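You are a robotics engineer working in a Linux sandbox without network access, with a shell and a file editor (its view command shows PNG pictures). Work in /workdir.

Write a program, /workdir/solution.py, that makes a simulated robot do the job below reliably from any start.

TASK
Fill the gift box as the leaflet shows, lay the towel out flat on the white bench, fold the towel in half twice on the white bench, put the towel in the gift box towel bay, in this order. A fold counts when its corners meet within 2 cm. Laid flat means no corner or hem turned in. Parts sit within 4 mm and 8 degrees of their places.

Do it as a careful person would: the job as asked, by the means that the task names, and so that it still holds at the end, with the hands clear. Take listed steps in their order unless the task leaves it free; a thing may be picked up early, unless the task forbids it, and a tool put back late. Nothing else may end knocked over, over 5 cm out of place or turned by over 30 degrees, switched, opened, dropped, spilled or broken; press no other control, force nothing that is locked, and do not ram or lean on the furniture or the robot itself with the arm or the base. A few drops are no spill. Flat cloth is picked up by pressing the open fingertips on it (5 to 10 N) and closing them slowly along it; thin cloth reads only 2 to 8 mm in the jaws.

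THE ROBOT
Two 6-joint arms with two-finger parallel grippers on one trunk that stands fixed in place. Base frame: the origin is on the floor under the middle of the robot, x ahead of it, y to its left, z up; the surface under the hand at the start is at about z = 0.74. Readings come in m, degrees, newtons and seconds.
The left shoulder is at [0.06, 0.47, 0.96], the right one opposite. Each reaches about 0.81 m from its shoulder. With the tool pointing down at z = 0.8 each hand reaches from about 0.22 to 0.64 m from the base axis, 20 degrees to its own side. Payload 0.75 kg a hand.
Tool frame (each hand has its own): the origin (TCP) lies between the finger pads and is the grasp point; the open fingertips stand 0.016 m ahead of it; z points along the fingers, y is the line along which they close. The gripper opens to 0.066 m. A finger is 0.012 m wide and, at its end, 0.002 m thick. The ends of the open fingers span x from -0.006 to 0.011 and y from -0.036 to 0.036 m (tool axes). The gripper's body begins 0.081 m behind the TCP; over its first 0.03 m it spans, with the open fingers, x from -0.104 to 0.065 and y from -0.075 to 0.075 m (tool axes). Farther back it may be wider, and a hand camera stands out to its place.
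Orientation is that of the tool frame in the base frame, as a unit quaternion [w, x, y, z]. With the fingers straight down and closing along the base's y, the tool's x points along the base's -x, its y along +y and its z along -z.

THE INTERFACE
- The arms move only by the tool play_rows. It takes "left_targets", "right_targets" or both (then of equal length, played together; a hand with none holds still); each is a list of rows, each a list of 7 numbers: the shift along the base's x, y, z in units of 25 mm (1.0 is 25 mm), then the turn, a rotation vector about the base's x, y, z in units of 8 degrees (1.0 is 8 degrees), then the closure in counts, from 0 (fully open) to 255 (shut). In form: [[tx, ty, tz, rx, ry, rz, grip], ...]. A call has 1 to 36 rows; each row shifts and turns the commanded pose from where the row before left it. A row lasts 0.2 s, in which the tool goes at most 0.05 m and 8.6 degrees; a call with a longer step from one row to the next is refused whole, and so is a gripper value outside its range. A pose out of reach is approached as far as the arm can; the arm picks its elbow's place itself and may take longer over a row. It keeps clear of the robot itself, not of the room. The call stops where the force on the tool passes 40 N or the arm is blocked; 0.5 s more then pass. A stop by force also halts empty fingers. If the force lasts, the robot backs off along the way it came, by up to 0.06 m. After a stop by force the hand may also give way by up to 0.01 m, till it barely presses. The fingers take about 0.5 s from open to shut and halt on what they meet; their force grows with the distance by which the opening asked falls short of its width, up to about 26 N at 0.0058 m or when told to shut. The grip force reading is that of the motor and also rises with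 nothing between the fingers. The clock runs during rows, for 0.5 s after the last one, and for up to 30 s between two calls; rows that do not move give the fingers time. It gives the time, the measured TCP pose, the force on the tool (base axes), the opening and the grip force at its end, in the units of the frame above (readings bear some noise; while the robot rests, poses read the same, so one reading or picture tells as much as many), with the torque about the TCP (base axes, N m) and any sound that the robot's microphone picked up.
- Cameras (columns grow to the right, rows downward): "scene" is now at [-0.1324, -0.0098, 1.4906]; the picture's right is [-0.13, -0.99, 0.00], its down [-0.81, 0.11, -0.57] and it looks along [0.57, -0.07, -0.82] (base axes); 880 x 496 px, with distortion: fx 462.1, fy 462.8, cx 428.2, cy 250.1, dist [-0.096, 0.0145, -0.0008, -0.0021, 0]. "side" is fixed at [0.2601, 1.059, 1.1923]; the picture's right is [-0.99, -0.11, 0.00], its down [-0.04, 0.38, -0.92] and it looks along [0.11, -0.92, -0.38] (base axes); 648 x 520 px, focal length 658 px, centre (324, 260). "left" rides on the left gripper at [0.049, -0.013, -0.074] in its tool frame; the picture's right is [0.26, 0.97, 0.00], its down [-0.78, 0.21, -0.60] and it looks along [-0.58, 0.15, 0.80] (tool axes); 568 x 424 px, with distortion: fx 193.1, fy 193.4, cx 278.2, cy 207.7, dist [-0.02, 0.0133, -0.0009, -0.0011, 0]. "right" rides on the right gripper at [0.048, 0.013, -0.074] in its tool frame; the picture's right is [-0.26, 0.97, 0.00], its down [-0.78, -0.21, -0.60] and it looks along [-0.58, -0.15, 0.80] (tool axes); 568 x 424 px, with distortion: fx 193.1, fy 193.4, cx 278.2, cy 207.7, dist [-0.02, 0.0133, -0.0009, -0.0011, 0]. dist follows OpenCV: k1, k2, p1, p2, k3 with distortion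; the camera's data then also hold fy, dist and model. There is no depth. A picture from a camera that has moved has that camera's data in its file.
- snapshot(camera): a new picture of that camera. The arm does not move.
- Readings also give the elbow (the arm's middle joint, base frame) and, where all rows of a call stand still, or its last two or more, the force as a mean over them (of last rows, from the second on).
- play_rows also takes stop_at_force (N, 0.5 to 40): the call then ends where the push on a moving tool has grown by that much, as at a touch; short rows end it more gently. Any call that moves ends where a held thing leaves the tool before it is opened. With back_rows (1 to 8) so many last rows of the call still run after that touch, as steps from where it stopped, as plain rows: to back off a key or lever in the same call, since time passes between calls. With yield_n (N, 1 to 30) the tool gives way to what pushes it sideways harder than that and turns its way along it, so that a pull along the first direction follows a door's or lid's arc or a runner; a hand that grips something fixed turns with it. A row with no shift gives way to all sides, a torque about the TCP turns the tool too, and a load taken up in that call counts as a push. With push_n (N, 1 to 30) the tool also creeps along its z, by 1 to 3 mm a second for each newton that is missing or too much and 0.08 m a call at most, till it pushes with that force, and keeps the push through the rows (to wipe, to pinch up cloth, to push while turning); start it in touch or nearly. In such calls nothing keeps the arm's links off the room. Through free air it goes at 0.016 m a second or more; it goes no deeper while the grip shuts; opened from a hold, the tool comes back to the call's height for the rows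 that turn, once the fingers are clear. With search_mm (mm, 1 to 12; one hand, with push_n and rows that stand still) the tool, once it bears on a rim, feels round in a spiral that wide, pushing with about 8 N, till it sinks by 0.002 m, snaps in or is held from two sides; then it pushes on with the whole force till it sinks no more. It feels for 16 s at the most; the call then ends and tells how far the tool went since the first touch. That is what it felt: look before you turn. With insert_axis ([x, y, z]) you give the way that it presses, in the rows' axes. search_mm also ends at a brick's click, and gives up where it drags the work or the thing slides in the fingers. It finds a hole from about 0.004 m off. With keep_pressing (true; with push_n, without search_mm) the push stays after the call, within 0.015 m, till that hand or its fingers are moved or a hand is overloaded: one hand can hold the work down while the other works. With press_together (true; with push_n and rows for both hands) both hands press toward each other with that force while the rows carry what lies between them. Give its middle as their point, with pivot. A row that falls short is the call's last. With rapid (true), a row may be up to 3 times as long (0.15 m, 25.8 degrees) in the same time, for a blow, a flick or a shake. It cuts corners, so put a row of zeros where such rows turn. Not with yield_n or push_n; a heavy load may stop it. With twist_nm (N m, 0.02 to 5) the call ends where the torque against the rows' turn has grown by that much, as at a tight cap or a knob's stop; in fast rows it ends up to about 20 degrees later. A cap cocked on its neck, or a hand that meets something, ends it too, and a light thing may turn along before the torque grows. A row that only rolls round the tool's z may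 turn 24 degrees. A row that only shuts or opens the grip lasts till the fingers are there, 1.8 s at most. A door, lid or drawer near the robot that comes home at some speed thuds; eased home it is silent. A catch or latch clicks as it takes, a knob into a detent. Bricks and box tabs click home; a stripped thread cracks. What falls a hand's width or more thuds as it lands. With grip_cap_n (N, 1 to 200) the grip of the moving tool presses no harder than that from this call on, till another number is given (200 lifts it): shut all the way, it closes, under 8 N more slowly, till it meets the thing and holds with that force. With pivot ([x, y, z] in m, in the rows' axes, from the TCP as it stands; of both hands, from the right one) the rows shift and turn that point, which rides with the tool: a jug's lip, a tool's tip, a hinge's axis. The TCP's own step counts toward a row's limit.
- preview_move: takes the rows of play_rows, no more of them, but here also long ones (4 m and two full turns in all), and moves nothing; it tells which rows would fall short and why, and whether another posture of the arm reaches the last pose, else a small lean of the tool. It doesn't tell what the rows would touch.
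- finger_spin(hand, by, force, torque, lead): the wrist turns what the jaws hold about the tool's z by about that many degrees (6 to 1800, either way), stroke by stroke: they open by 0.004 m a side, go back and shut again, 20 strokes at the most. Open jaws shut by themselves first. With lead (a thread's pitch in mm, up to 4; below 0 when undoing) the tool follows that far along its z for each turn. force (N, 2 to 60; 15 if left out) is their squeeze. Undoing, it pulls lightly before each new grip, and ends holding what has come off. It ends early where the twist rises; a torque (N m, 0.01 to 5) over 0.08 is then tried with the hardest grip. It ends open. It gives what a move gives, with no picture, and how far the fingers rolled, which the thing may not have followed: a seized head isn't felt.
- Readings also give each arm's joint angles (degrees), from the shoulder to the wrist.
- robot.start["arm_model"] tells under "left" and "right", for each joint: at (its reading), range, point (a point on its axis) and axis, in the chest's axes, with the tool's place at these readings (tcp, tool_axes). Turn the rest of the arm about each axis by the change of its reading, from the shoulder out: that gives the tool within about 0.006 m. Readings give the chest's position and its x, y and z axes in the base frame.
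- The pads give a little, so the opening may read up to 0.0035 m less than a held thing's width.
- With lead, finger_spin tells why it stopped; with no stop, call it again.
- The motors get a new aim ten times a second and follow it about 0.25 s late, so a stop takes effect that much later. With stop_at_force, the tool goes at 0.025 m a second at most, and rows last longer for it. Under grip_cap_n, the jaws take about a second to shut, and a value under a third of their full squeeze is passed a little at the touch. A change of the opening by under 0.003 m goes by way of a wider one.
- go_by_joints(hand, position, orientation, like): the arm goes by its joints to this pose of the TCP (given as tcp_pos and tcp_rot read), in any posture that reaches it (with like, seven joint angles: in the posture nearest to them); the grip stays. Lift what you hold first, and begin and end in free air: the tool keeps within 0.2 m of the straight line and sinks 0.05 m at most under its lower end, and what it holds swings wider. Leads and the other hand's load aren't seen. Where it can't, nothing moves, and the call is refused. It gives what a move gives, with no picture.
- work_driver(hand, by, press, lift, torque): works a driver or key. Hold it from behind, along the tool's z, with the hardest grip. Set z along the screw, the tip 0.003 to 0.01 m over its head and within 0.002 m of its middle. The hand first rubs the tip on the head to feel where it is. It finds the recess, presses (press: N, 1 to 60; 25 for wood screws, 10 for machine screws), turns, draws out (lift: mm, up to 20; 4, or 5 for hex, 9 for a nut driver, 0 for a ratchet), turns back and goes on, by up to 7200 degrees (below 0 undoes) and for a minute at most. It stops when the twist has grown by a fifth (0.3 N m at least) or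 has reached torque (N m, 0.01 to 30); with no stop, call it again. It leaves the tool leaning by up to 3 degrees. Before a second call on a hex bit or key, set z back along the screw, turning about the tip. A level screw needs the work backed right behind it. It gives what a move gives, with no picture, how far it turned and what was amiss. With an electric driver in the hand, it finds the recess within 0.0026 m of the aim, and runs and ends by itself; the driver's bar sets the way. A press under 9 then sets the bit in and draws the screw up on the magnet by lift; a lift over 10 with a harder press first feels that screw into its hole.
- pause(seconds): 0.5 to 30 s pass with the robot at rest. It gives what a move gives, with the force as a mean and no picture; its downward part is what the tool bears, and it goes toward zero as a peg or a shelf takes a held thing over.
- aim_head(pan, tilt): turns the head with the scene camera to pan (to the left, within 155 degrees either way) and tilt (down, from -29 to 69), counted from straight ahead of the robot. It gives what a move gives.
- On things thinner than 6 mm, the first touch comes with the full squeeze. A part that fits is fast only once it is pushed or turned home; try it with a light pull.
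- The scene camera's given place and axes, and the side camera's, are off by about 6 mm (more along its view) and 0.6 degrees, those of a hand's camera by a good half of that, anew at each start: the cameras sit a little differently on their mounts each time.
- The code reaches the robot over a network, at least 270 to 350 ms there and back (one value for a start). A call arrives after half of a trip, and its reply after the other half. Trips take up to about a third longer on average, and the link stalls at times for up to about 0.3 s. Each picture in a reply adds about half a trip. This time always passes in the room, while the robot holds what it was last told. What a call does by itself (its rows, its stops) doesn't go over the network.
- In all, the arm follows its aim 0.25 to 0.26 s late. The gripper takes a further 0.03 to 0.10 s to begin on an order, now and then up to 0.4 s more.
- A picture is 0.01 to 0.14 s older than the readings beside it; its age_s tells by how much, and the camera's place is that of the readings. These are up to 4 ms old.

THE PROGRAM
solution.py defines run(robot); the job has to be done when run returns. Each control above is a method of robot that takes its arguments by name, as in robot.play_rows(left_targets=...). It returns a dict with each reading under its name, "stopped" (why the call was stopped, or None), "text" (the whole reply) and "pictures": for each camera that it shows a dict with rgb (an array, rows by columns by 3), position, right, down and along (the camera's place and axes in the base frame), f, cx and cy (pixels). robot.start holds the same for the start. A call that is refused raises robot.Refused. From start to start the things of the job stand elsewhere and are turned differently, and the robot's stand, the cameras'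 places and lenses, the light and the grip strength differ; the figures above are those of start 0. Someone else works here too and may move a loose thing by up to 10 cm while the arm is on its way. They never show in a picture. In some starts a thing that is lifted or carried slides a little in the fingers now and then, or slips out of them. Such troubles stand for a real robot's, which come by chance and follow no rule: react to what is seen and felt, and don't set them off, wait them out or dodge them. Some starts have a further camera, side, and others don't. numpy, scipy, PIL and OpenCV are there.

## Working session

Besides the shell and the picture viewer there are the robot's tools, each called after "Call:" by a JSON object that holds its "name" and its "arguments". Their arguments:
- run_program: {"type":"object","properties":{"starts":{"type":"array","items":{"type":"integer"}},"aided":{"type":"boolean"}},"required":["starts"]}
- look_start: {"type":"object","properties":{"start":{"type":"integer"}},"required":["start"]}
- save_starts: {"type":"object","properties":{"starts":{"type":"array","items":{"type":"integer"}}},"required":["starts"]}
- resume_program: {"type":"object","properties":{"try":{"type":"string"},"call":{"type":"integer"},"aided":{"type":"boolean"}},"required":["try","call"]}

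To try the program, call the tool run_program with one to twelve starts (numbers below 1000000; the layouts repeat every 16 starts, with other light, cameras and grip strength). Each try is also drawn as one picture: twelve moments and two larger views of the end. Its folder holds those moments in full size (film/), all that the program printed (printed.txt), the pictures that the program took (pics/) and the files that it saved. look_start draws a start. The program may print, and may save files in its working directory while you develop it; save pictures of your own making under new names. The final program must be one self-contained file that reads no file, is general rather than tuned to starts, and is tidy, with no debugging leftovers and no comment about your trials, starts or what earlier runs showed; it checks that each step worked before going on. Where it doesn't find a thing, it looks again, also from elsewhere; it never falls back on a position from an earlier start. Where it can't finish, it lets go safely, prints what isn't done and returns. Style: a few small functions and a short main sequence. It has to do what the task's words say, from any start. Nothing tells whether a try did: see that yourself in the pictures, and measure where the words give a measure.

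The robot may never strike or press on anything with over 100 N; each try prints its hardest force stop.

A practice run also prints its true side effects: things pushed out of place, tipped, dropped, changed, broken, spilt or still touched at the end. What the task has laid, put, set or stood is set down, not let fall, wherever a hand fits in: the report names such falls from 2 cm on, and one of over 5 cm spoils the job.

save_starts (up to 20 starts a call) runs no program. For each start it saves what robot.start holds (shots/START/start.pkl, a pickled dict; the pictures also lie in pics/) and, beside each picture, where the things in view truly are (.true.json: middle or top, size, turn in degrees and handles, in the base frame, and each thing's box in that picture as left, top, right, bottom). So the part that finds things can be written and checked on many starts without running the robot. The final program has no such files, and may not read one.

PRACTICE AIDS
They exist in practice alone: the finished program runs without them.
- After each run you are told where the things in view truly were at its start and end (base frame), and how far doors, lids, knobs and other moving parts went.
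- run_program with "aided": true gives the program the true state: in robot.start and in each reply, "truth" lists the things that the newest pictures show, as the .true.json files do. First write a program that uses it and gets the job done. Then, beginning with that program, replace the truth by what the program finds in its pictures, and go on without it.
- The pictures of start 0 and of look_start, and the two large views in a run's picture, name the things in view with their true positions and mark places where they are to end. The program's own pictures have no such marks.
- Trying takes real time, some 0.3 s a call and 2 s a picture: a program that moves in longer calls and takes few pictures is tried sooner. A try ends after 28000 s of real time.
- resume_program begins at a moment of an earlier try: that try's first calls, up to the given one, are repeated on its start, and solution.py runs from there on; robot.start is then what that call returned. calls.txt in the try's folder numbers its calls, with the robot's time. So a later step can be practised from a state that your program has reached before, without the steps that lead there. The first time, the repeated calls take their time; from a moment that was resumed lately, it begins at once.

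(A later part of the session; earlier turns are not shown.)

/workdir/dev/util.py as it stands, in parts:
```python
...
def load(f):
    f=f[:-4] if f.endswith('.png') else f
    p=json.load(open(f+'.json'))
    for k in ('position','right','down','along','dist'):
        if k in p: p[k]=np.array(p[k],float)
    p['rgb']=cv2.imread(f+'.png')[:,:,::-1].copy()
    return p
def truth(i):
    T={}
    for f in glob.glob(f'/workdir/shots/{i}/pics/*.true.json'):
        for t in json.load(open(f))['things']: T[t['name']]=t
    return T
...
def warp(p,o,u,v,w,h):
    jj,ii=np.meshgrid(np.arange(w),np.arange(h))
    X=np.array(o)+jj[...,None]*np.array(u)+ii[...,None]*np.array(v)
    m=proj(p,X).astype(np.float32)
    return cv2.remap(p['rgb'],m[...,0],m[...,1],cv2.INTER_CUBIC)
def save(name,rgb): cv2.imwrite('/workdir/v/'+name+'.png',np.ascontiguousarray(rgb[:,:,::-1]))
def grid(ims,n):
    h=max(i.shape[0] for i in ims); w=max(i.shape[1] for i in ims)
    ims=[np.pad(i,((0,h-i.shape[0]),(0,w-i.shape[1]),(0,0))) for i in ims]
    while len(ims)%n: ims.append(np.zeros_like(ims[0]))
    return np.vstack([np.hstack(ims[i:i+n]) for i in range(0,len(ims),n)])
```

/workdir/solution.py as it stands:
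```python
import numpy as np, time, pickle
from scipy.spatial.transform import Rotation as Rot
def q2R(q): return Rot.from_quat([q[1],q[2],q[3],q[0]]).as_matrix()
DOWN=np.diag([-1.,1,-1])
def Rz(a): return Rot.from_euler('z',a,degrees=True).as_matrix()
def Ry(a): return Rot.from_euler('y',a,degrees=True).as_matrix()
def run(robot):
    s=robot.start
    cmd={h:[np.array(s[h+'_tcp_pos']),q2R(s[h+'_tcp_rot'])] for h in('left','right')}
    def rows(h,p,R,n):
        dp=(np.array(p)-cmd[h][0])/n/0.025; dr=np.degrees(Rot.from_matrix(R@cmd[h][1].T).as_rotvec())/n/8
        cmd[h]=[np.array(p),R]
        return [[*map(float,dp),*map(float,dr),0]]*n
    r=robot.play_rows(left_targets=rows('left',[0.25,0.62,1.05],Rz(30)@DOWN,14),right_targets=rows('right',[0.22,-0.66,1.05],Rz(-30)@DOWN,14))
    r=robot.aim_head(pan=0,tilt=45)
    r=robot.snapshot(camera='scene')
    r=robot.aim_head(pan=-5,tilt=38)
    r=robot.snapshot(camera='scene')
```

View /workdir/v/a.png

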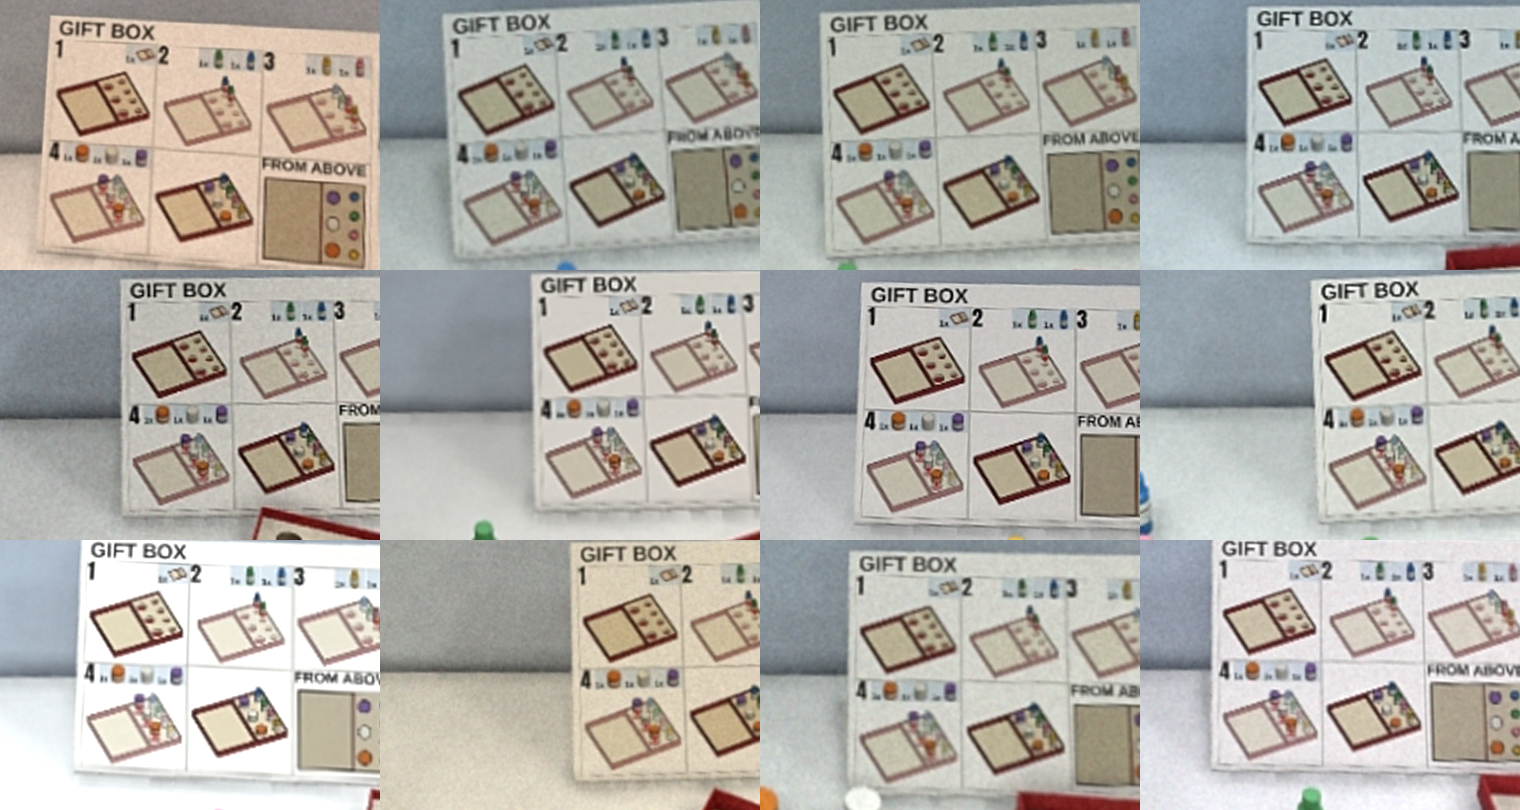

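```bash
cd /workdir; cat > dev/base0.py <<'EOF'
import numpy as np, time, pickle, cv2
from scipy.spatial.transform import Rotation as Rot
HANDS=('left','right')
SIDE={'left':1.0,'right':-1.0}
def rot(axis,deg):
    c,s=np.cos(np.radians(deg)),np.sin(np.radians(deg))
    return np.array({'x':[[1,0,0],[0,c,-s],[0,s,c]],'y':[[c,0,s],[0,1,0],[-s,0,c]],'z':[[c,-s,0],[s,c,0],[0,0,1]]}[axis])
def q2R(q): return Rot.from_quat([q[1],q[2],q[3],q[0]]).as_matrix()
DOWN=np.diag([-1.,1,-1])
FLANGE=np.array([[0,0,1.],[0,1,0],[-1,0,0]])
UP,UPA,FORE,HAND=0.30594,11.31,0.3,0.2
def shoulder(h): return np.array([0.06,0.47*SIDE[h],0.96])
def fk(h,q):
    m=-SIDE[h]
    R1=rot('z',m*q[0]); p=shoulder(h)+R1@rot('y',q[1]+UPA)@[0,0,UP]
    R=R1@rot('y',q[1]+q[2]-90); p=p+R[:,0]*FORE
    R=R@rot('x',m*q[3])@rot('y',q[4])@rot('x',m*q[5])
    return p+R[:,0]*HAND,R@FLANGE
def ik(h,p,R):
    m=-SIDE[h]
    w=np.asarray(p)-HAND*R[:,2]-shoulder(h); r=np.hypot(w[0],w[1]); d=np.linalg.norm(w)
    if d>UP+FORE: return None
    az=np.degrees(np.arctan2(w[1],w[0]))
    a=np.degrees(np.arccos((UP**2+d*d-FORE**2)/(2*UP*d))); b=np.degrees(np.arccos((UP**2+FORE**2-d*d)/(2*UP*FORE)))
    q1=np.degrees(np.arctan2(r,w[2]))-a-UPA; q2=180-b+UPA
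    W=(rot('z',az)@rot('y',q1+q2-90)).T@R@FLANGE.T
    q4=np.degrees(np.arccos(np.clip(W[0,0],-1,1))); q3=np.degrees(np.arctan2(W[1,0],-W[2,0])); q5=np.degrees(np.arctan2(W[0,1],W[0,2]))
    return np.array([m*az,q1,q2,m*q3,q4,m*q5])
def tool(yaw,lean=0): return rot('z',yaw)@rot('y',-lean)@DOWN
class Bot:
    def __init__(s,robot):
        s.r=robot; s.last=robot.start; s.log=[]; s.grip={h:0 for h in HANDS}
        s.cmd={h:s.pose(h) for h in HANDS}
    def pose(s,h): return np.array(s.last[h+'_tcp_pos']),q2R(s.last[h+'_tcp_rot'])
    def joints(s,h): return np.array(s.last[h+'_joint angles'])[[0,1,3,4,5,6]]
    def rows(s,h,p,R,n):
        dp=(np.array(p)-s.cmd[h][0])/n/0.025; dr=np.degrees(Rot.from_matrix(R@s.cmd[h][1].T).as_rotvec())/n/8
        s.cmd[h]=(np.array(p,float),R)
        return [[*map(float,dp),*map(float,dr),s.grip[h]]]*n
    def steps(s,h,p,R,v):
        return max(1,int(np.ceil(max(np.linalg.norm(np.array(p)-s.cmd[h][0])/v,np.degrees(Rot.from_matrix(R@s.cmd[h][1].T).magnitude())/7))))
    def go(s,v=0.04,hold=0,opts={},**t):
        n=min(36-hold,max(s.steps(h,*x,v) for h,x in t.items()))
        s.last=s.r.play_rows(**{h+'_targets':s.rows(h,*x,n)+[[0]*6+[s.grip[h]]]*hold for h,x in t.items()},**opts)
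        s.log.append(dict(cmd=dict(s.cmd),rep={k:v for k,v in s.last.items() if k not in('pictures','text')}))
        if s.last['stopped']: print('stopped',s.last['stopped'])
        return s.last
    def snap(s,c):
        r=s.r.snapshot(camera=c); s.log[-1].setdefault('pics',[]).append(r['pictures'][c]); return r['pictures'][c]
    def dump(s): pickle.dump(s.log,open('log.pkl','wb'))
EOF
python3 -c "
import sys; sys.path.insert(0,'dev')
from base0 import *
for i in range(3):
  d=pickle.load(open(f'shots/{i}/start.pkl','rb'))
  for h in HANDS:
    m=d['arm_model'][h]; q=np.array(m['at'])[[0,1,3,4,5,6]]
    p,R=fk(h,q); print(np.round(p-[0,0,.96]-m['tcp'],4),np.abs(R.T-m['tool_axes']).max().round(4),np.abs(ik(h,p,R)-q).max().round(5))
print(fk('right',[35.6,69.3,22.4,-25,57.7,42.1])[0])
"
cat dev/base0.py > solution.py; cat >> solution.py <<'EOF'
def run(robot):
    b=Bot(robot); rng=np.random.default_rng(1)
    T={t['name']:t for t in robot.start['truth']} if isinstance(robot.start['truth'],list) else robot.start['truth']
    box=T['gift box']; c=np.array(box['centre']); a=box['yaw']
    pk=c+rot('z',a)@[0.09,0,0]
    b.go(left=([0.25,0.62,1.05],tool(30)))
    for k in range(14):
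        az=np.degrees(np.arctan2(pk[1]+0.47,pk[0]-0.06))
        yaw=az+rng.uniform(-70,70); lean=rng.uniform(-10,25)
        R=tool(yaw,lean)
        p=np.array([pk[0],pk[1],0.77])+[*rng.uniform(-0.04,0.04,2),0]-R[:,2]*rng.uniform(0.1,0.18)-rot('z',yaw)@[0.03,0,0]
        q=ik('right',p,R)
        if q is None or q[1]>64: continue
        b.go(right=(p,R)); b.snap('right')
        for j in range(5):
            p=p+rng.normal(0,0.004,3)
            b.go(right=(p,R))
    b.dump()
EOF
```

```text
[ 0.0002 -0.0003 -0.0005] 0.0009 0.0
[ 0.0002  0.0004 -0.0003] 0.0009 0.0
[ 0.0002 -0.0003 -0.0004] 0.0009 0.0
[ 0.0002  0.0003 -0.0004] 0.0009 0.0
[ 0.0001 -0.0004 -0.0003] 0.0009 0.0
[ 0.0002  0.0004 -0.0004] 0.0008 0.0
[ 0.67400169 -0.11828483  0.8446989 ]
```

Call:
{"name": "run_program", "arguments": {"starts": [0,5,6], "aided": true}}

```text
start 0: the program ran to its end; ended at 122 s after 99 calls; force stops 0; side effects: none; picture: runs/004_start0/film.png
truly, at the start (base frame, m): gift box middle [0.45, -0.369, 0.758], turned -173.0 degrees; shampoo bottle middle [0.556, 0.012, 0.781], turned -158.0 degrees; body wash bottle middle [0.474, -0.049, 0.781], turned 112.0 degrees; lotion bottle middle [0.564, -0.171, 0.781], turned 162.0 degrees; bath oil bottle middle [0.348, 0.114, 0.781], turned 98.0 degrees; bath salt jar middle [0.326, -0.02, 0.766], turned -52.0 degrees; hand cream jar middle [0.459, -0.162, 0.763], turned -168.0 degrees; candle tin middle [0.445, 0.122, 0.761], turned -161.0 degrees; towel middle [0.457, 0.279, 0.773], its own corners [[0.359, 0.289, 0.747], [0.447, 0.339, 0.747], [0.6, 0.235, 0.757], [0.488, 0.351, 0.798]], 23% lying open; white bench top [0.59, -0.08, 0.74], turned -90.0 degrees; gift box towel bay top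 [0.519, -0.36, 0.744], turned -173.0 degrees; towel tray middle [0.476, 0.334, 0.751], turned -75.0 degrees
truly, at the end (base frame, m): gift box middle [0.45, -0.369, 0.758], turned -173.0 degrees; shampoo bottle middle [0.556, 0.012, 0.781], turned -158.0 degrees; body wash bottle middle [0.474, -0.049, 0.781], turned 112.0 degrees; lotion bottle middle [0.564, -0.171, 0.781], turned 162.0 degrees; bath oil bottle middle [0.348, 0.114, 0.781], turned 98.0 degrees; bath salt jar middle [0.326, -0.02, 0.766], turned -52.0 degrees; hand cream jar middle [0.459, -0.162, 0.763], turned -168.0 degrees; candle tin middle [0.445, 0.122, 0.761], turned -161.0 degrees; towel middle [0.457, 0.279, 0.773], its own corners [[0.359, 0.289, 0.747], [0.447, 0.339, 0.747], [0.6, 0.235, 0.757], [0.488, 0.351, 0.798]], 23% lying open; white bench top [0.59, -0.08, 0.74], turned -90.0 degrees; gift box towel bay top [0.519, -0.36, 0.744], turned -173.0 degrees

start 5: the program ran to its end; ended at 112 s after 99 calls; force stops 0; side effects: none; picture: runs/004_start5/film.png
truly, at the start (base frame, m): gift box middle [0.491, -0.3, 0.758], turned 21.0 degrees; shampoo bottle middle [0.418, 0.005, 0.781], turned 144.0 degrees; body wash bottle middle [0.616, 0.056, 0.781], turned 147.0 degrees; lotion bottle middle [0.551, -0.005, 0.781], turned 95.0 degrees; bath oil bottle middle [0.272, 0.232, 0.781], turned -179.0 degrees; bath salt jar middle [0.324, 0.124, 0.766], turned -22.0 degrees; hand cream jar middle [0.348, 0.018, 0.763], turned -163.0 degrees; candle tin middle [0.447, 0.201, 0.761], turned -114.0 degrees; towel middle [0.455, 0.38, 0.77], its own corners [[0.334, 0.454, 0.746], [0.45, 0.44, 0.748], [0.588, 0.319, 0.747], [0.495, 0.45, 0.747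]], 25% lying open; white bench top [0.59, 0.02, 0.74], turned -90.0 degrees; gift box towel bay top [0.425, -0.325, 0.744], turned 21.0 degrees; towel tray middle [0.507, 0.41, 0.751], turned -83.0 degrees
truly, at the end (base frame, m): gift box middle [0.491, -0.3, 0.758], turned 21.0 degrees; shampoo bottle middle [0.418, 0.005, 0.781], turned 144.0 degrees; body wash bottle middle [0.616, 0.056, 0.781], turned 147.0 degrees; lotion bottle middle [0.551, -0.005, 0.781], turned 95.0 degrees; bath oil bottle middle [0.272, 0.232, 0.781], turned -179.0 degrees; bath salt jar middle [0.324, 0.124, 0.766], turned -22.0 degrees; hand cream jar middle [0.348, 0.018, 0.763], turned -163.0 degrees; candle tin middle [0.447, 0.201, 0.761], turned -114.0 degrees; towel middle [0.455, 0.38, 0.77], its own corners [[0.334, 0.454, 0.746], [0.45, 0.44, 0.748], [0.588, 0.319, 0.747], [0.495, 0.45, 0.747]], 25% lying open; white bench top [0.59, 0.02, 0.74], turned -90.0 degrees; gift box towel bay top [0.425, -0.325, 0.744], turned 21.0 degrees; leaflet middle [0.824, -0.211, 0.873], turned -89.0 degrees; towel tray middle [0.507, 0.41, 0.751], turned -83.0 degrees

start 6: the program ran to its end; ended at 115 s after 99 calls; force stops 0; side effects: none; picture: runs/004_start6/film.png
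truly, at the start (base frame, m): gift box middle [0.504, -0.318, 0.758], turned 106.0 degrees; shampoo bottle middle [0.327, 0.215, 0.781], turned -94.0 degrees; body wash bottle middle [0.587, 0.164, 0.781], turned -130.0 degrees; lotion bottle middle [0.305, 0.132, 0.781], turned 115.0 degrees; bath oil bottle middle [0.594, -0.044, 0.781], turned -25.0 degrees; bath salt jar middle [0.458, -0.049, 0.766], turned 4.0 degrees; hand cream jar middle [0.386, 0.008, 0.763], turned 24.0 degrees; candle tin middle [0.443, 0.239, 0.761], turned 111.0 degrees; towel middle [0.457, 0.479, 0.772], its own corners [[0.359, 0.49, 0.747], [0.449, 0.538, 0.747], [0.586, 0.416, 0.747], [0.474, 0.535, 0.769]], 23% lying open; white bench top [0.59, 0.12, 0.74], turned -90.0 degrees; gift box towel bay top [0.522, -0.386, 0.744], turned 106.0 degrees; towel tray middle [0.479, 0.483, 0.751], turned -96.0 degrees
truly, at the end (base frame, m): gift box middle [0.504, -0.318, 0.758], turned 106.0 degrees; shampoo bottle middle [0.327, 0.215, 0.781], turned -94.0 degrees; body wash bottle middle [0.587, 0.164, 0.781], turned -130.0 degrees; lotion bottle middle [0.305, 0.132, 0.781], turned 115.0 degrees; bath oil bottle middle [0.594, -0.044, 0.781], turned -25.0 degrees; bath salt jar middle [0.458, -0.049, 0.766], turned 4.0 degrees; hand cream jar middle [0.386, 0.008, 0.763], turned 24.0 degrees; candle tin middle [0.443, 0.239, 0.761], turned 111.0 degrees; towel middle [0.457, 0.479, 0.772], its own corners [[0.359, 0.49, 0.747], [0.449, 0.538, 0.747], [0.586, 0.416, 0.747], [0.474, 0.535, 0.769]], 23% lying open; white bench top [0.59, 0.12, 0.74], turned -90.0 degrees; gift box towel bay top [0.522, -0.386, 0.744], turned 106.0 degrees; towel tray middle [0.479, 0.483, 0.751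], turned -96.0 degrees; leaflet middle [0.796, -0.06, 0.873], turned -92.0 degrees
```

```bash
cd /workdir; ls runs/004_start0 | head; python3 -c "
import sys; sys.path.insert(0,'dev')
from base0 import *
from util import *
np.set_printoptions(precision=2,suppress=True,linewidth=150)
L=pickle.load(open('runs/004_start0/log.pkl','rb'))
pc=None
for e in L[1:26]:
    c=ik('right',*e['cmd']['right']); r=e['rep']; m=ik('right',r['right_tcp_pos'],q2R(r['right_tcp_rot']))
    if pc is not None: print('dc',c-pc,'dm',m-pm,'err',c-m, (e['cmd']['right'][0]-r['right_tcp_pos'])*1000)
    pc,pm=c,m
save('a',grid([e['pics'][0]['rgb'] for e in L if 'pics' in e][:6],3))
"
```

```text
calls.txt
film
film.png
log.pkl
pics
printed.txt
solution.py
dc [-1.1  -0.36 -0.34  1.01  0.53 -1.94] dm [-1.26 -0.09  0.19  1.14 -0.18 -2.09] err [ 0.89  1.86 -0.12 -2.94 -1.61  3.26] [ 4.36  1.13 -3.69]
dc [ 0.1   0.46 -0.31 -0.12 -0.14  0.21] dm [-0.11  0.03  0.05  0.06 -0.06 -0.13] err [ 1.1   2.29 -0.47 -3.13 -1.69  3.6 ] [ 5.82  2.6  -3.28]
dc [-1.43  0.23  0.01  0.99 -0.43 -2.14] dm [-1.02  0.57 -0.13  0.44 -0.23 -1.32] err [ 0.69  1.95 -0.33 -2.58 -1.89  2.78] [ 6.    1.96 -2.73]
dc [ 1.19 -0.15  0.05 -0.85  0.25  1.82] dm [ 0.3   0.03  0.01 -0.26 -0.01  0.61] err [ 1.58  1.77 -0.28 -3.17 -1.63  3.99] [ 4.38  3.75 -2.47]
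dc [-0.84 -0.47  0.53  0.6  -0.17 -1.28] dm [-0.46 -0.21  0.05  0.73 -0.08 -1.24] err [ 1.2   1.5   0.2  -3.31 -1.72  3.95] [ 3.01  0.93 -4.  ]
dc [ -9.32  22.96 -36.94   8.94  36.66 -49.57] dm [ -8.88  24.07 -36.81   7.34  36.46 -46.65] err [ 0.77  0.4   0.08 -1.71 -1.51  1.03] [ 4.96  0.19 -2.57]
dc [ 0.39 -1.2   1.65  0.   -0.45  0.39] dm [ 0.02 -0.07  0.4  -0.04  0.02 -0.08] err [ 1.14 -0.73  1.33 -1.67 -1.98  1.5 ] [-0.5   0.29 -2.76]
dc [ 0.1  -0.45 -1.28  0.    1.73  0.09] dm [-0.02 -0.49 -0.18  0.03  1.37 -0.05] err [ 1.26 -0.68  0.22 -1.7  -1.62  1.64] [3.86 2.36 2.21]
dc [ 0.04 -1.45 -0.16  0.    1.61  0.03] dm [ 0.06 -1.31 -0.22 -0.02  1.52 -0.  ] err [ 1.24 -0.82  0.28 -1.68 -1.54  1.68] [3.31 1.95 2.59]
dc [ 0.3   0.77 -0.38  0.   -0.39  0.3 ] dm [ 0.26 -0.   -0.42  0.06 -0.04  0.24] err [ 1.28 -0.05  0.32 -1.74 -1.88  1.74] [ 4.19  2.4  -1.47]
dc [ 0.6  -1.12  1.07  0.    0.05  0.6 ] dm [ 0.5  -0.51  0.01 -0.06  0.02  0.53] err [ 1.39 -0.66  1.37 -1.68 -1.85  1.81] [-1.4   0.97 -3.53]
dc [-14.62  -2.67  14.54  11.69 -17.1  -35.64] dm [-13.92  -2.99  14.2   10.35 -15.82 -34.1 ] err [ 0.68 -0.34  1.71 -0.34 -3.13  0.27] [-0.07  0.91 -6.01]
dc [ 0.02  0.32  0.15  0.07 -0.46 -0.1 ] dm [-0.1   0.09  0.4   0.54 -0.61 -0.65] err [ 0.8  -0.1   1.45 -0.82 -2.98  0.82] [ 0.61  0.25 -6.14]
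dc [ 0.74  0.38 -0.66 -0.12  0.15  0.85] dm [ 0.43  0.05  0.02 -0.01 -0.16  0.52] err [ 1.11  0.23  0.77 -0.92 -2.67  1.16] [ 3.09  1.92 -4.55]
dc [ 0.78 -0.28  0.74 -0.01 -0.57  0.7 ] dm [ 0.84 -0.02 -0.02 -0.15 -0.42  0.8 ] err [ 1.05 -0.04  1.53 -0.78 -2.83  1.07] [-0.79  1.44 -6.76]
dc [-1.1   0.1  -0.92 -0.02  1.   -0.94] dm [-0.61 -0.01  0.02  0.03  0.77 -0.72] err [ 0.56  0.07  0.58 -0.83 -2.61  0.84] [ 4.83 -0.14 -2.9 ]
dc [-1.14  0.02  0.27  0.16 -0.09 -1.26] dm [-1.23  0.02 -0.06  0.21  0.08 -1.34] err [ 0.65  0.06  0.91 -0.88 -2.77  0.92] [ 3.25 -0.24 -4.46]
dc [ 30.66  15.48 -13.22 -26.91   3.6  164.4 ] dm [ 31.18  14.15 -11.14 -28.4    0.84 164.85] err [ 0.13  1.39 -1.18  0.6  -0.02  0.46] [ 3.1   5.39 -3.1 ]
dc [ 0.33 -0.49 -0.06  0.11  0.61  0.15] dm [ 0.66  0.2  -0.3  -0.15  0.85  1.15] err [-0.19  0.7  -0.94  0.86 -0.26 -0.54] [ 3.43  4.53 -0.46]
dc [ 0.87 -1.3   0.55  0.16  0.92  0.6 ] dm [ 0.94 -0.83  0.03  0.02  1.03  0.46] err [-0.26  0.23 -0.41  1.   -0.37 -0.4 ] [ 1.34  3.15 -0.16]
dc [-0.33 -0.83  0.35  0.06  0.39 -0.46] dm [-0.   -0.88  0.06  0.04  0.32  0.1 ] err [-0.58  0.28 -0.12  1.03 -0.31 -0.95] [ 0.55  0.31 -1.76]
dc [ 0.39  0.66 -0.51 -0.01 -0.05  0.42] dm [ 0.01 -0.01  0.02 -0.   -0.    0.01] err [-0.2   0.96 -0.65  1.02 -0.36 -0.54] [ 1.66  3.89 -3.14]
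dc [ 0.61 -0.62  1.19 -0.07 -0.42  0.76] dm [ 0.48 -0.15  0.69  0.11 -0.13  0.5 ] err [-0.06  0.48 -0.14  0.84 -0.65 -0.28] [ 0.23  3.25 -2.62]
dc [  3.89 -10.74  19.84  -7.89 -16.13 -21.21] dm [  3.37 -11.35  19.83  -6.72 -16.49 -21.74] err [ 0.46  1.08 -0.14 -0.34 -0.3   0.25] [-0.44  1.79 -3.92]
```

View /workdir/v/a.png

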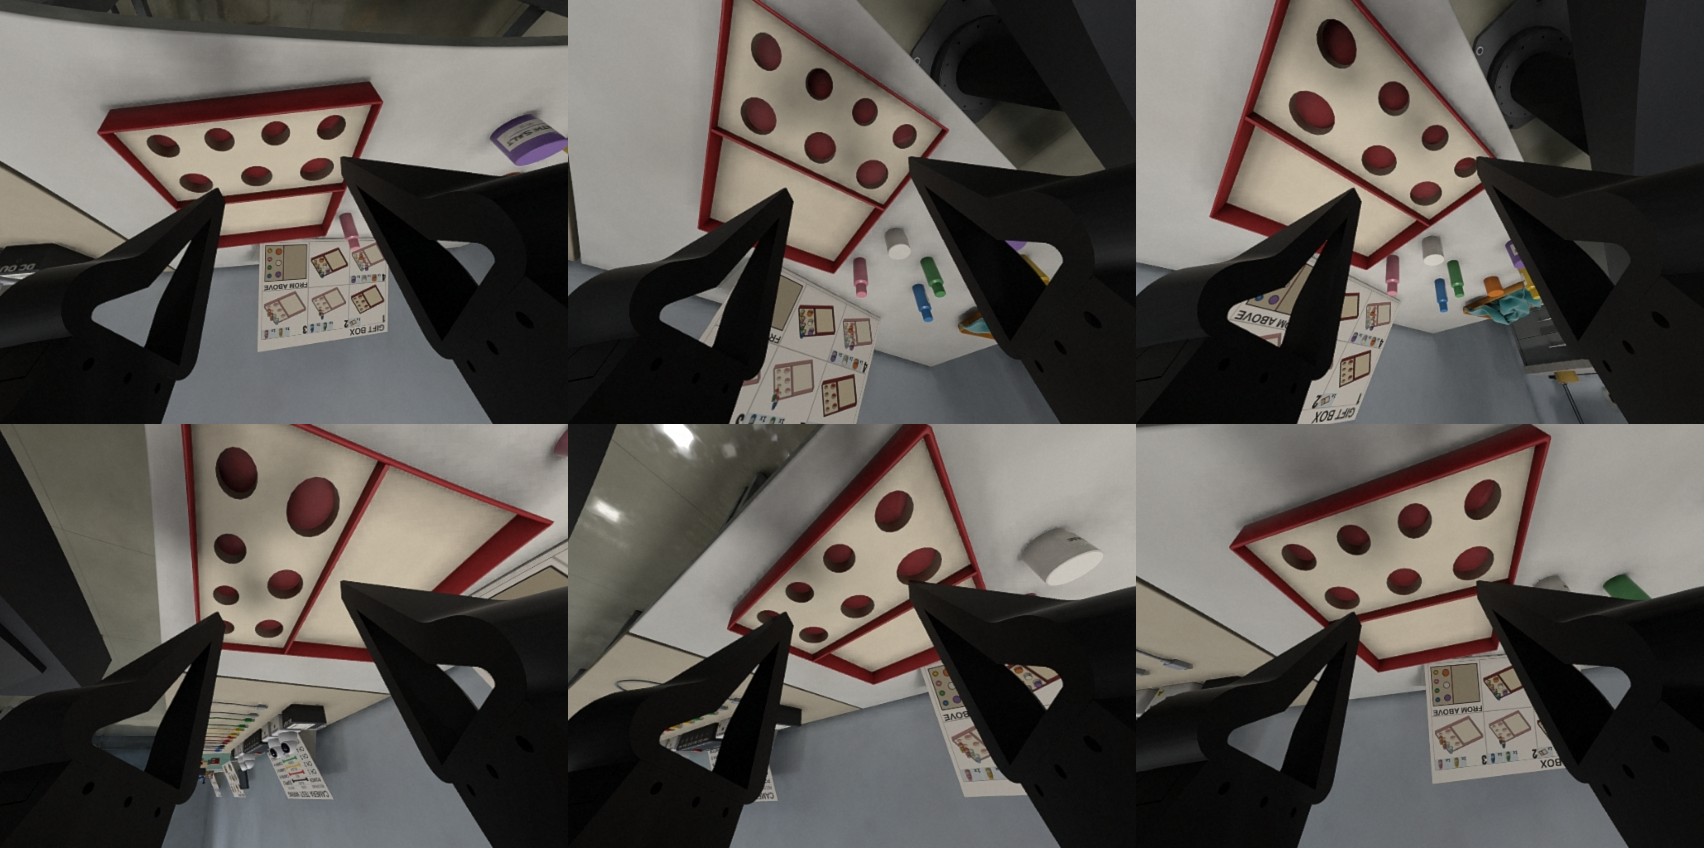

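```bash
cd /workdir; cat > dev/fit_play.py <<'EOF'
import sys; sys.path.insert(0,'dev')
from base0 import *
from util import *
from scipy.optimize import least_squares
np.set_printoptions(precision=2,suppress=True,linewidth=150)
for st in (0,5,6):
    L=pickle.load(open(f'runs/004_start{st}/log.pkl','rb'))[1:]
    s=pickle.load(open(f'shots/{st}/start.pkl','rb')); R0=q2R(s['right_tcp_rot'])
    M=np.array([ik('right',e['rep']['right_tcp_pos'],q2R(e['rep']['right_tcp_rot'])) for e in L])
    def cmds(x): return np.array([ik('right',e['cmd']['right'][0]+x[:3]/1000,e['cmd']['right'][1]@R0.T@Rot.from_rotvec(np.radians(x[3:6])).as_matrix()@DOWN) for e in L])
    def res(x):
        C=cmds(x); d=x[6:12]; off=x[12:18]
        e=C[1:]-off-M[:-1]
        pred=M[:-1]+np.sign(e)*np.maximum(np.abs(e)-d,0)
        return np.r_[(pred-M[1:]).ravel(),x[12:18]*0.3]
    r=least_squares(res,np.r_[np.zeros(6),np.ones(6)*.4,np.zeros(6)],loss='soft_l1',f_scale=0.2)
    print(st,s['right_tcp_pos'],s['right_tcp_rot'],'\n',r.x.reshape(3,6),'rms',res(r.x)[:-6].reshape(-1,6).std(0))
    if st==0:
        C=cmds(r.x)
        for i in range(1,26): print(C[i]-C[i-1],M[i]-M[i-1],C[i]-M[i])
EOF
python3 dev/fit_play.py
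```

```text
0 [0.2687, -0.1063, 1.0692] [-0.005, -0.003, 1.0, -0.009] 
 [[-0.64  1.75  8.46  0.28 -0.06  0.61]
 [ 0.27  0.43  0.52  0.15  0.12  0.27]
 [ 0.43 -0.71 -0.51  0.1   0.26 -0.  ]] rms [0.15 0.19 0.17 0.17 0.2  0.27]
[-1.12 -0.31 -0.36  0.96  0.56 -1.88] [-1.26 -0.09  0.19  1.14 -0.18 -2.09] [ 0.   -0.25 -0.66  0.32 -0.11 -0.79]
[ 0.12  0.47 -0.3  -0.12 -0.16  0.22] [-0.11  0.03  0.05  0.06 -0.06 -0.13] [ 0.22  0.2  -1.    0.14 -0.21 -0.45]
[-1.45  0.24  0.01  1.05 -0.38 -2.2 ] [-1.02  0.57 -0.13  0.44 -0.23 -1.32] [-0.21 -0.14 -0.85  0.74 -0.35 -1.33]
[ 1.21 -0.16  0.06 -0.89  0.21  1.86] [ 0.3   0.03  0.01 -0.26 -0.01  0.61] [ 0.7  -0.33 -0.81  0.11 -0.14 -0.08]
[-0.87 -0.49  0.52  0.64 -0.1  -1.34] [-0.46 -0.21  0.05  0.73 -0.08 -1.24] [ 0.29 -0.62 -0.33  0.02 -0.16 -0.19]
[ -9.01  24.55 -37.56   7.16  36.95 -46.88] [ -8.88  24.07 -36.81   7.34  36.46 -46.65] [ 0.16 -0.14 -1.08 -0.15  0.33 -0.42]
[ 0.38 -1.22  1.65  0.01 -0.44  0.36] [ 0.02 -0.07  0.4  -0.04  0.02 -0.08] [ 0.52 -1.28  0.18 -0.11 -0.13  0.02]
[ 0.1  -0.4  -1.32 -0.02  1.71  0.15] [-0.02 -0.49 -0.18  0.03  1.37 -0.05] [ 0.64 -1.19 -0.96 -0.16  0.21  0.22]
[ 0.03 -1.4  -0.2  -0.01  1.6   0.07] [ 0.06 -1.31 -0.22 -0.02  1.52 -0.  ] [ 0.61 -1.28 -0.95 -0.15  0.29  0.29]
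[ 0.31  0.75 -0.36  0.   -0.4   0.3 ] [ 0.26 -0.   -0.42  0.06 -0.04  0.24] [ 0.66 -0.53 -0.89 -0.21 -0.06  0.35]
[ 0.59 -1.13  1.07  0.    0.05  0.59] [ 0.5  -0.51  0.01 -0.06  0.02  0.53] [ 0.75 -1.14  0.16 -0.14 -0.03  0.41]
[-14.54  -2.67  14.42  11.31 -16.11 -35.43] [-13.92  -2.99  14.2   10.35 -15.82 -34.1 ] [ 0.13 -0.82  0.38  0.81 -0.33 -0.92]
[ 0.02  0.31  0.15  0.07 -0.45 -0.1 ] [-0.1   0.09  0.4   0.54 -0.61 -0.65] [ 0.24 -0.6   0.14  0.34 -0.17 -0.37]
[ 0.74  0.39 -0.66 -0.1   0.13  0.83] [ 0.43  0.05  0.02 -0.01 -0.16  0.52] [ 0.55 -0.26 -0.54  0.25  0.11 -0.06]
[ 0.77 -0.31  0.75  0.01 -0.57  0.67] [ 0.84 -0.02 -0.02 -0.15 -0.42  0.8 ] [ 0.48 -0.55  0.23  0.41 -0.05 -0.18]
[-1.08  0.14 -0.95 -0.04  0.99 -0.89] [-0.61 -0.01  0.02  0.03  0.77 -0.72] [ 0.01 -0.41 -0.74  0.34  0.17 -0.36]
[-1.13  0.01  0.26  0.12 -0.06 -1.23] [-1.23  0.02 -0.06  0.21  0.08 -1.34] [ 0.11 -0.41 -0.42  0.25  0.04 -0.25]
[ 31.9   14.4  -11.72 -28.78   1.06 166.07] [ 31.18  14.15 -11.14 -28.4    0.84 164.85] [ 0.83 -0.16 -1.   -0.13  0.26  0.97]
[ 0.34 -0.48 -0.08  0.11  0.62  0.14] [ 0.66  0.2  -0.3  -0.15  0.85  1.15] [ 0.51 -0.84 -0.78  0.13  0.03 -0.03]
[ 0.89 -1.28  0.5   0.15  0.96  0.61] [ 0.94 -0.83  0.03  0.02  1.03  0.46] [ 0.47 -1.29 -0.31  0.27 -0.04  0.12]
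[-0.32 -0.82  0.33  0.08  0.4  -0.47] [-0.   -0.88  0.06  0.04  0.32  0.1 ] [ 0.15 -1.23 -0.03  0.3   0.04 -0.45]
[ 0.39  0.67 -0.51 -0.02 -0.06  0.43] [ 0.01 -0.01  0.02 -0.   -0.    0.01] [ 0.53 -0.56 -0.55  0.28 -0.02 -0.03]
[ 0.63 -0.63  1.18 -0.08 -0.38  0.78] [ 0.48 -0.15  0.69  0.11 -0.13  0.5 ] [ 0.68 -1.04 -0.06  0.09 -0.27  0.26]
[  3.51 -11.31  19.87  -6.86 -15.99 -22.38] [  3.37 -11.35  19.83  -6.72 -16.49 -21.74] [ 0.83 -1.01 -0.02 -0.06  0.22 -0.39]
[-0.96  0.05 -0.04  0.12 -0.28 -1.01] [-0.47 -0.3   0.12  0.23 -0.17 -1.35] [ 0.34 -0.66 -0.18 -0.17  0.11 -0.05]
5 [0.3386, -0.0969, 0.9783] [-0.007, -0.004, 1.0, -0.009] 
 [[-1.5  -0.19 14.77  0.19 -0.14  0.32]
 [ 0.28  0.78  0.49  0.18  0.16  0.31]
 [-0.13 -2.   -0.34  0.01  0.55  0.  ]] rms [0.09 0.15 0.26 0.14 0.21 0.16]
6 [0.2824, -0.0567, 1.0396] [-0.005, -0.002, 1.0, -0.011] 
 [[-0.86 -0.11 12.28 -0.01  0.15  0.2 ]
 [ 0.29  0.66  0.58  0.19  0.17  0.36]
 [ 0.01 -1.36 -0.61  0.05  0.47  0.  ]] rms [0.08 0.15 0.24 0.15 0.19 0.21]
```

```bash
cd /workdir; python3 -c "
import sys; sys.path.insert(0,'dev')
from base0 import *
from util import *
L=pickle.load(open('runs/004_start0/log.pkl','rb'))
P=[e['pics'][0] for e in L if 'pics' in e]
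T=truth(0)['gift box']; c=np.array(T['centre']); R=rot('z',T['yaw'])
ims=[]
for p in (P[1],load('runs/003_start0/pics/004_scene.png')):
    o=c+R@[-0.2,0.16,0]; o[2]=0.77
    im=warp(p,o,R@[0.0005,0,0],R@[0,-0.0005,0],800,640)
    for k in range(0,800,100): im[::4,k]=(0,255,0)
    for k in range(20,640,100): im[k,::4]=(0,255,0)
    ims.append(im)
save('a',grid(ims,2))
"
```

```text
(no output)
```

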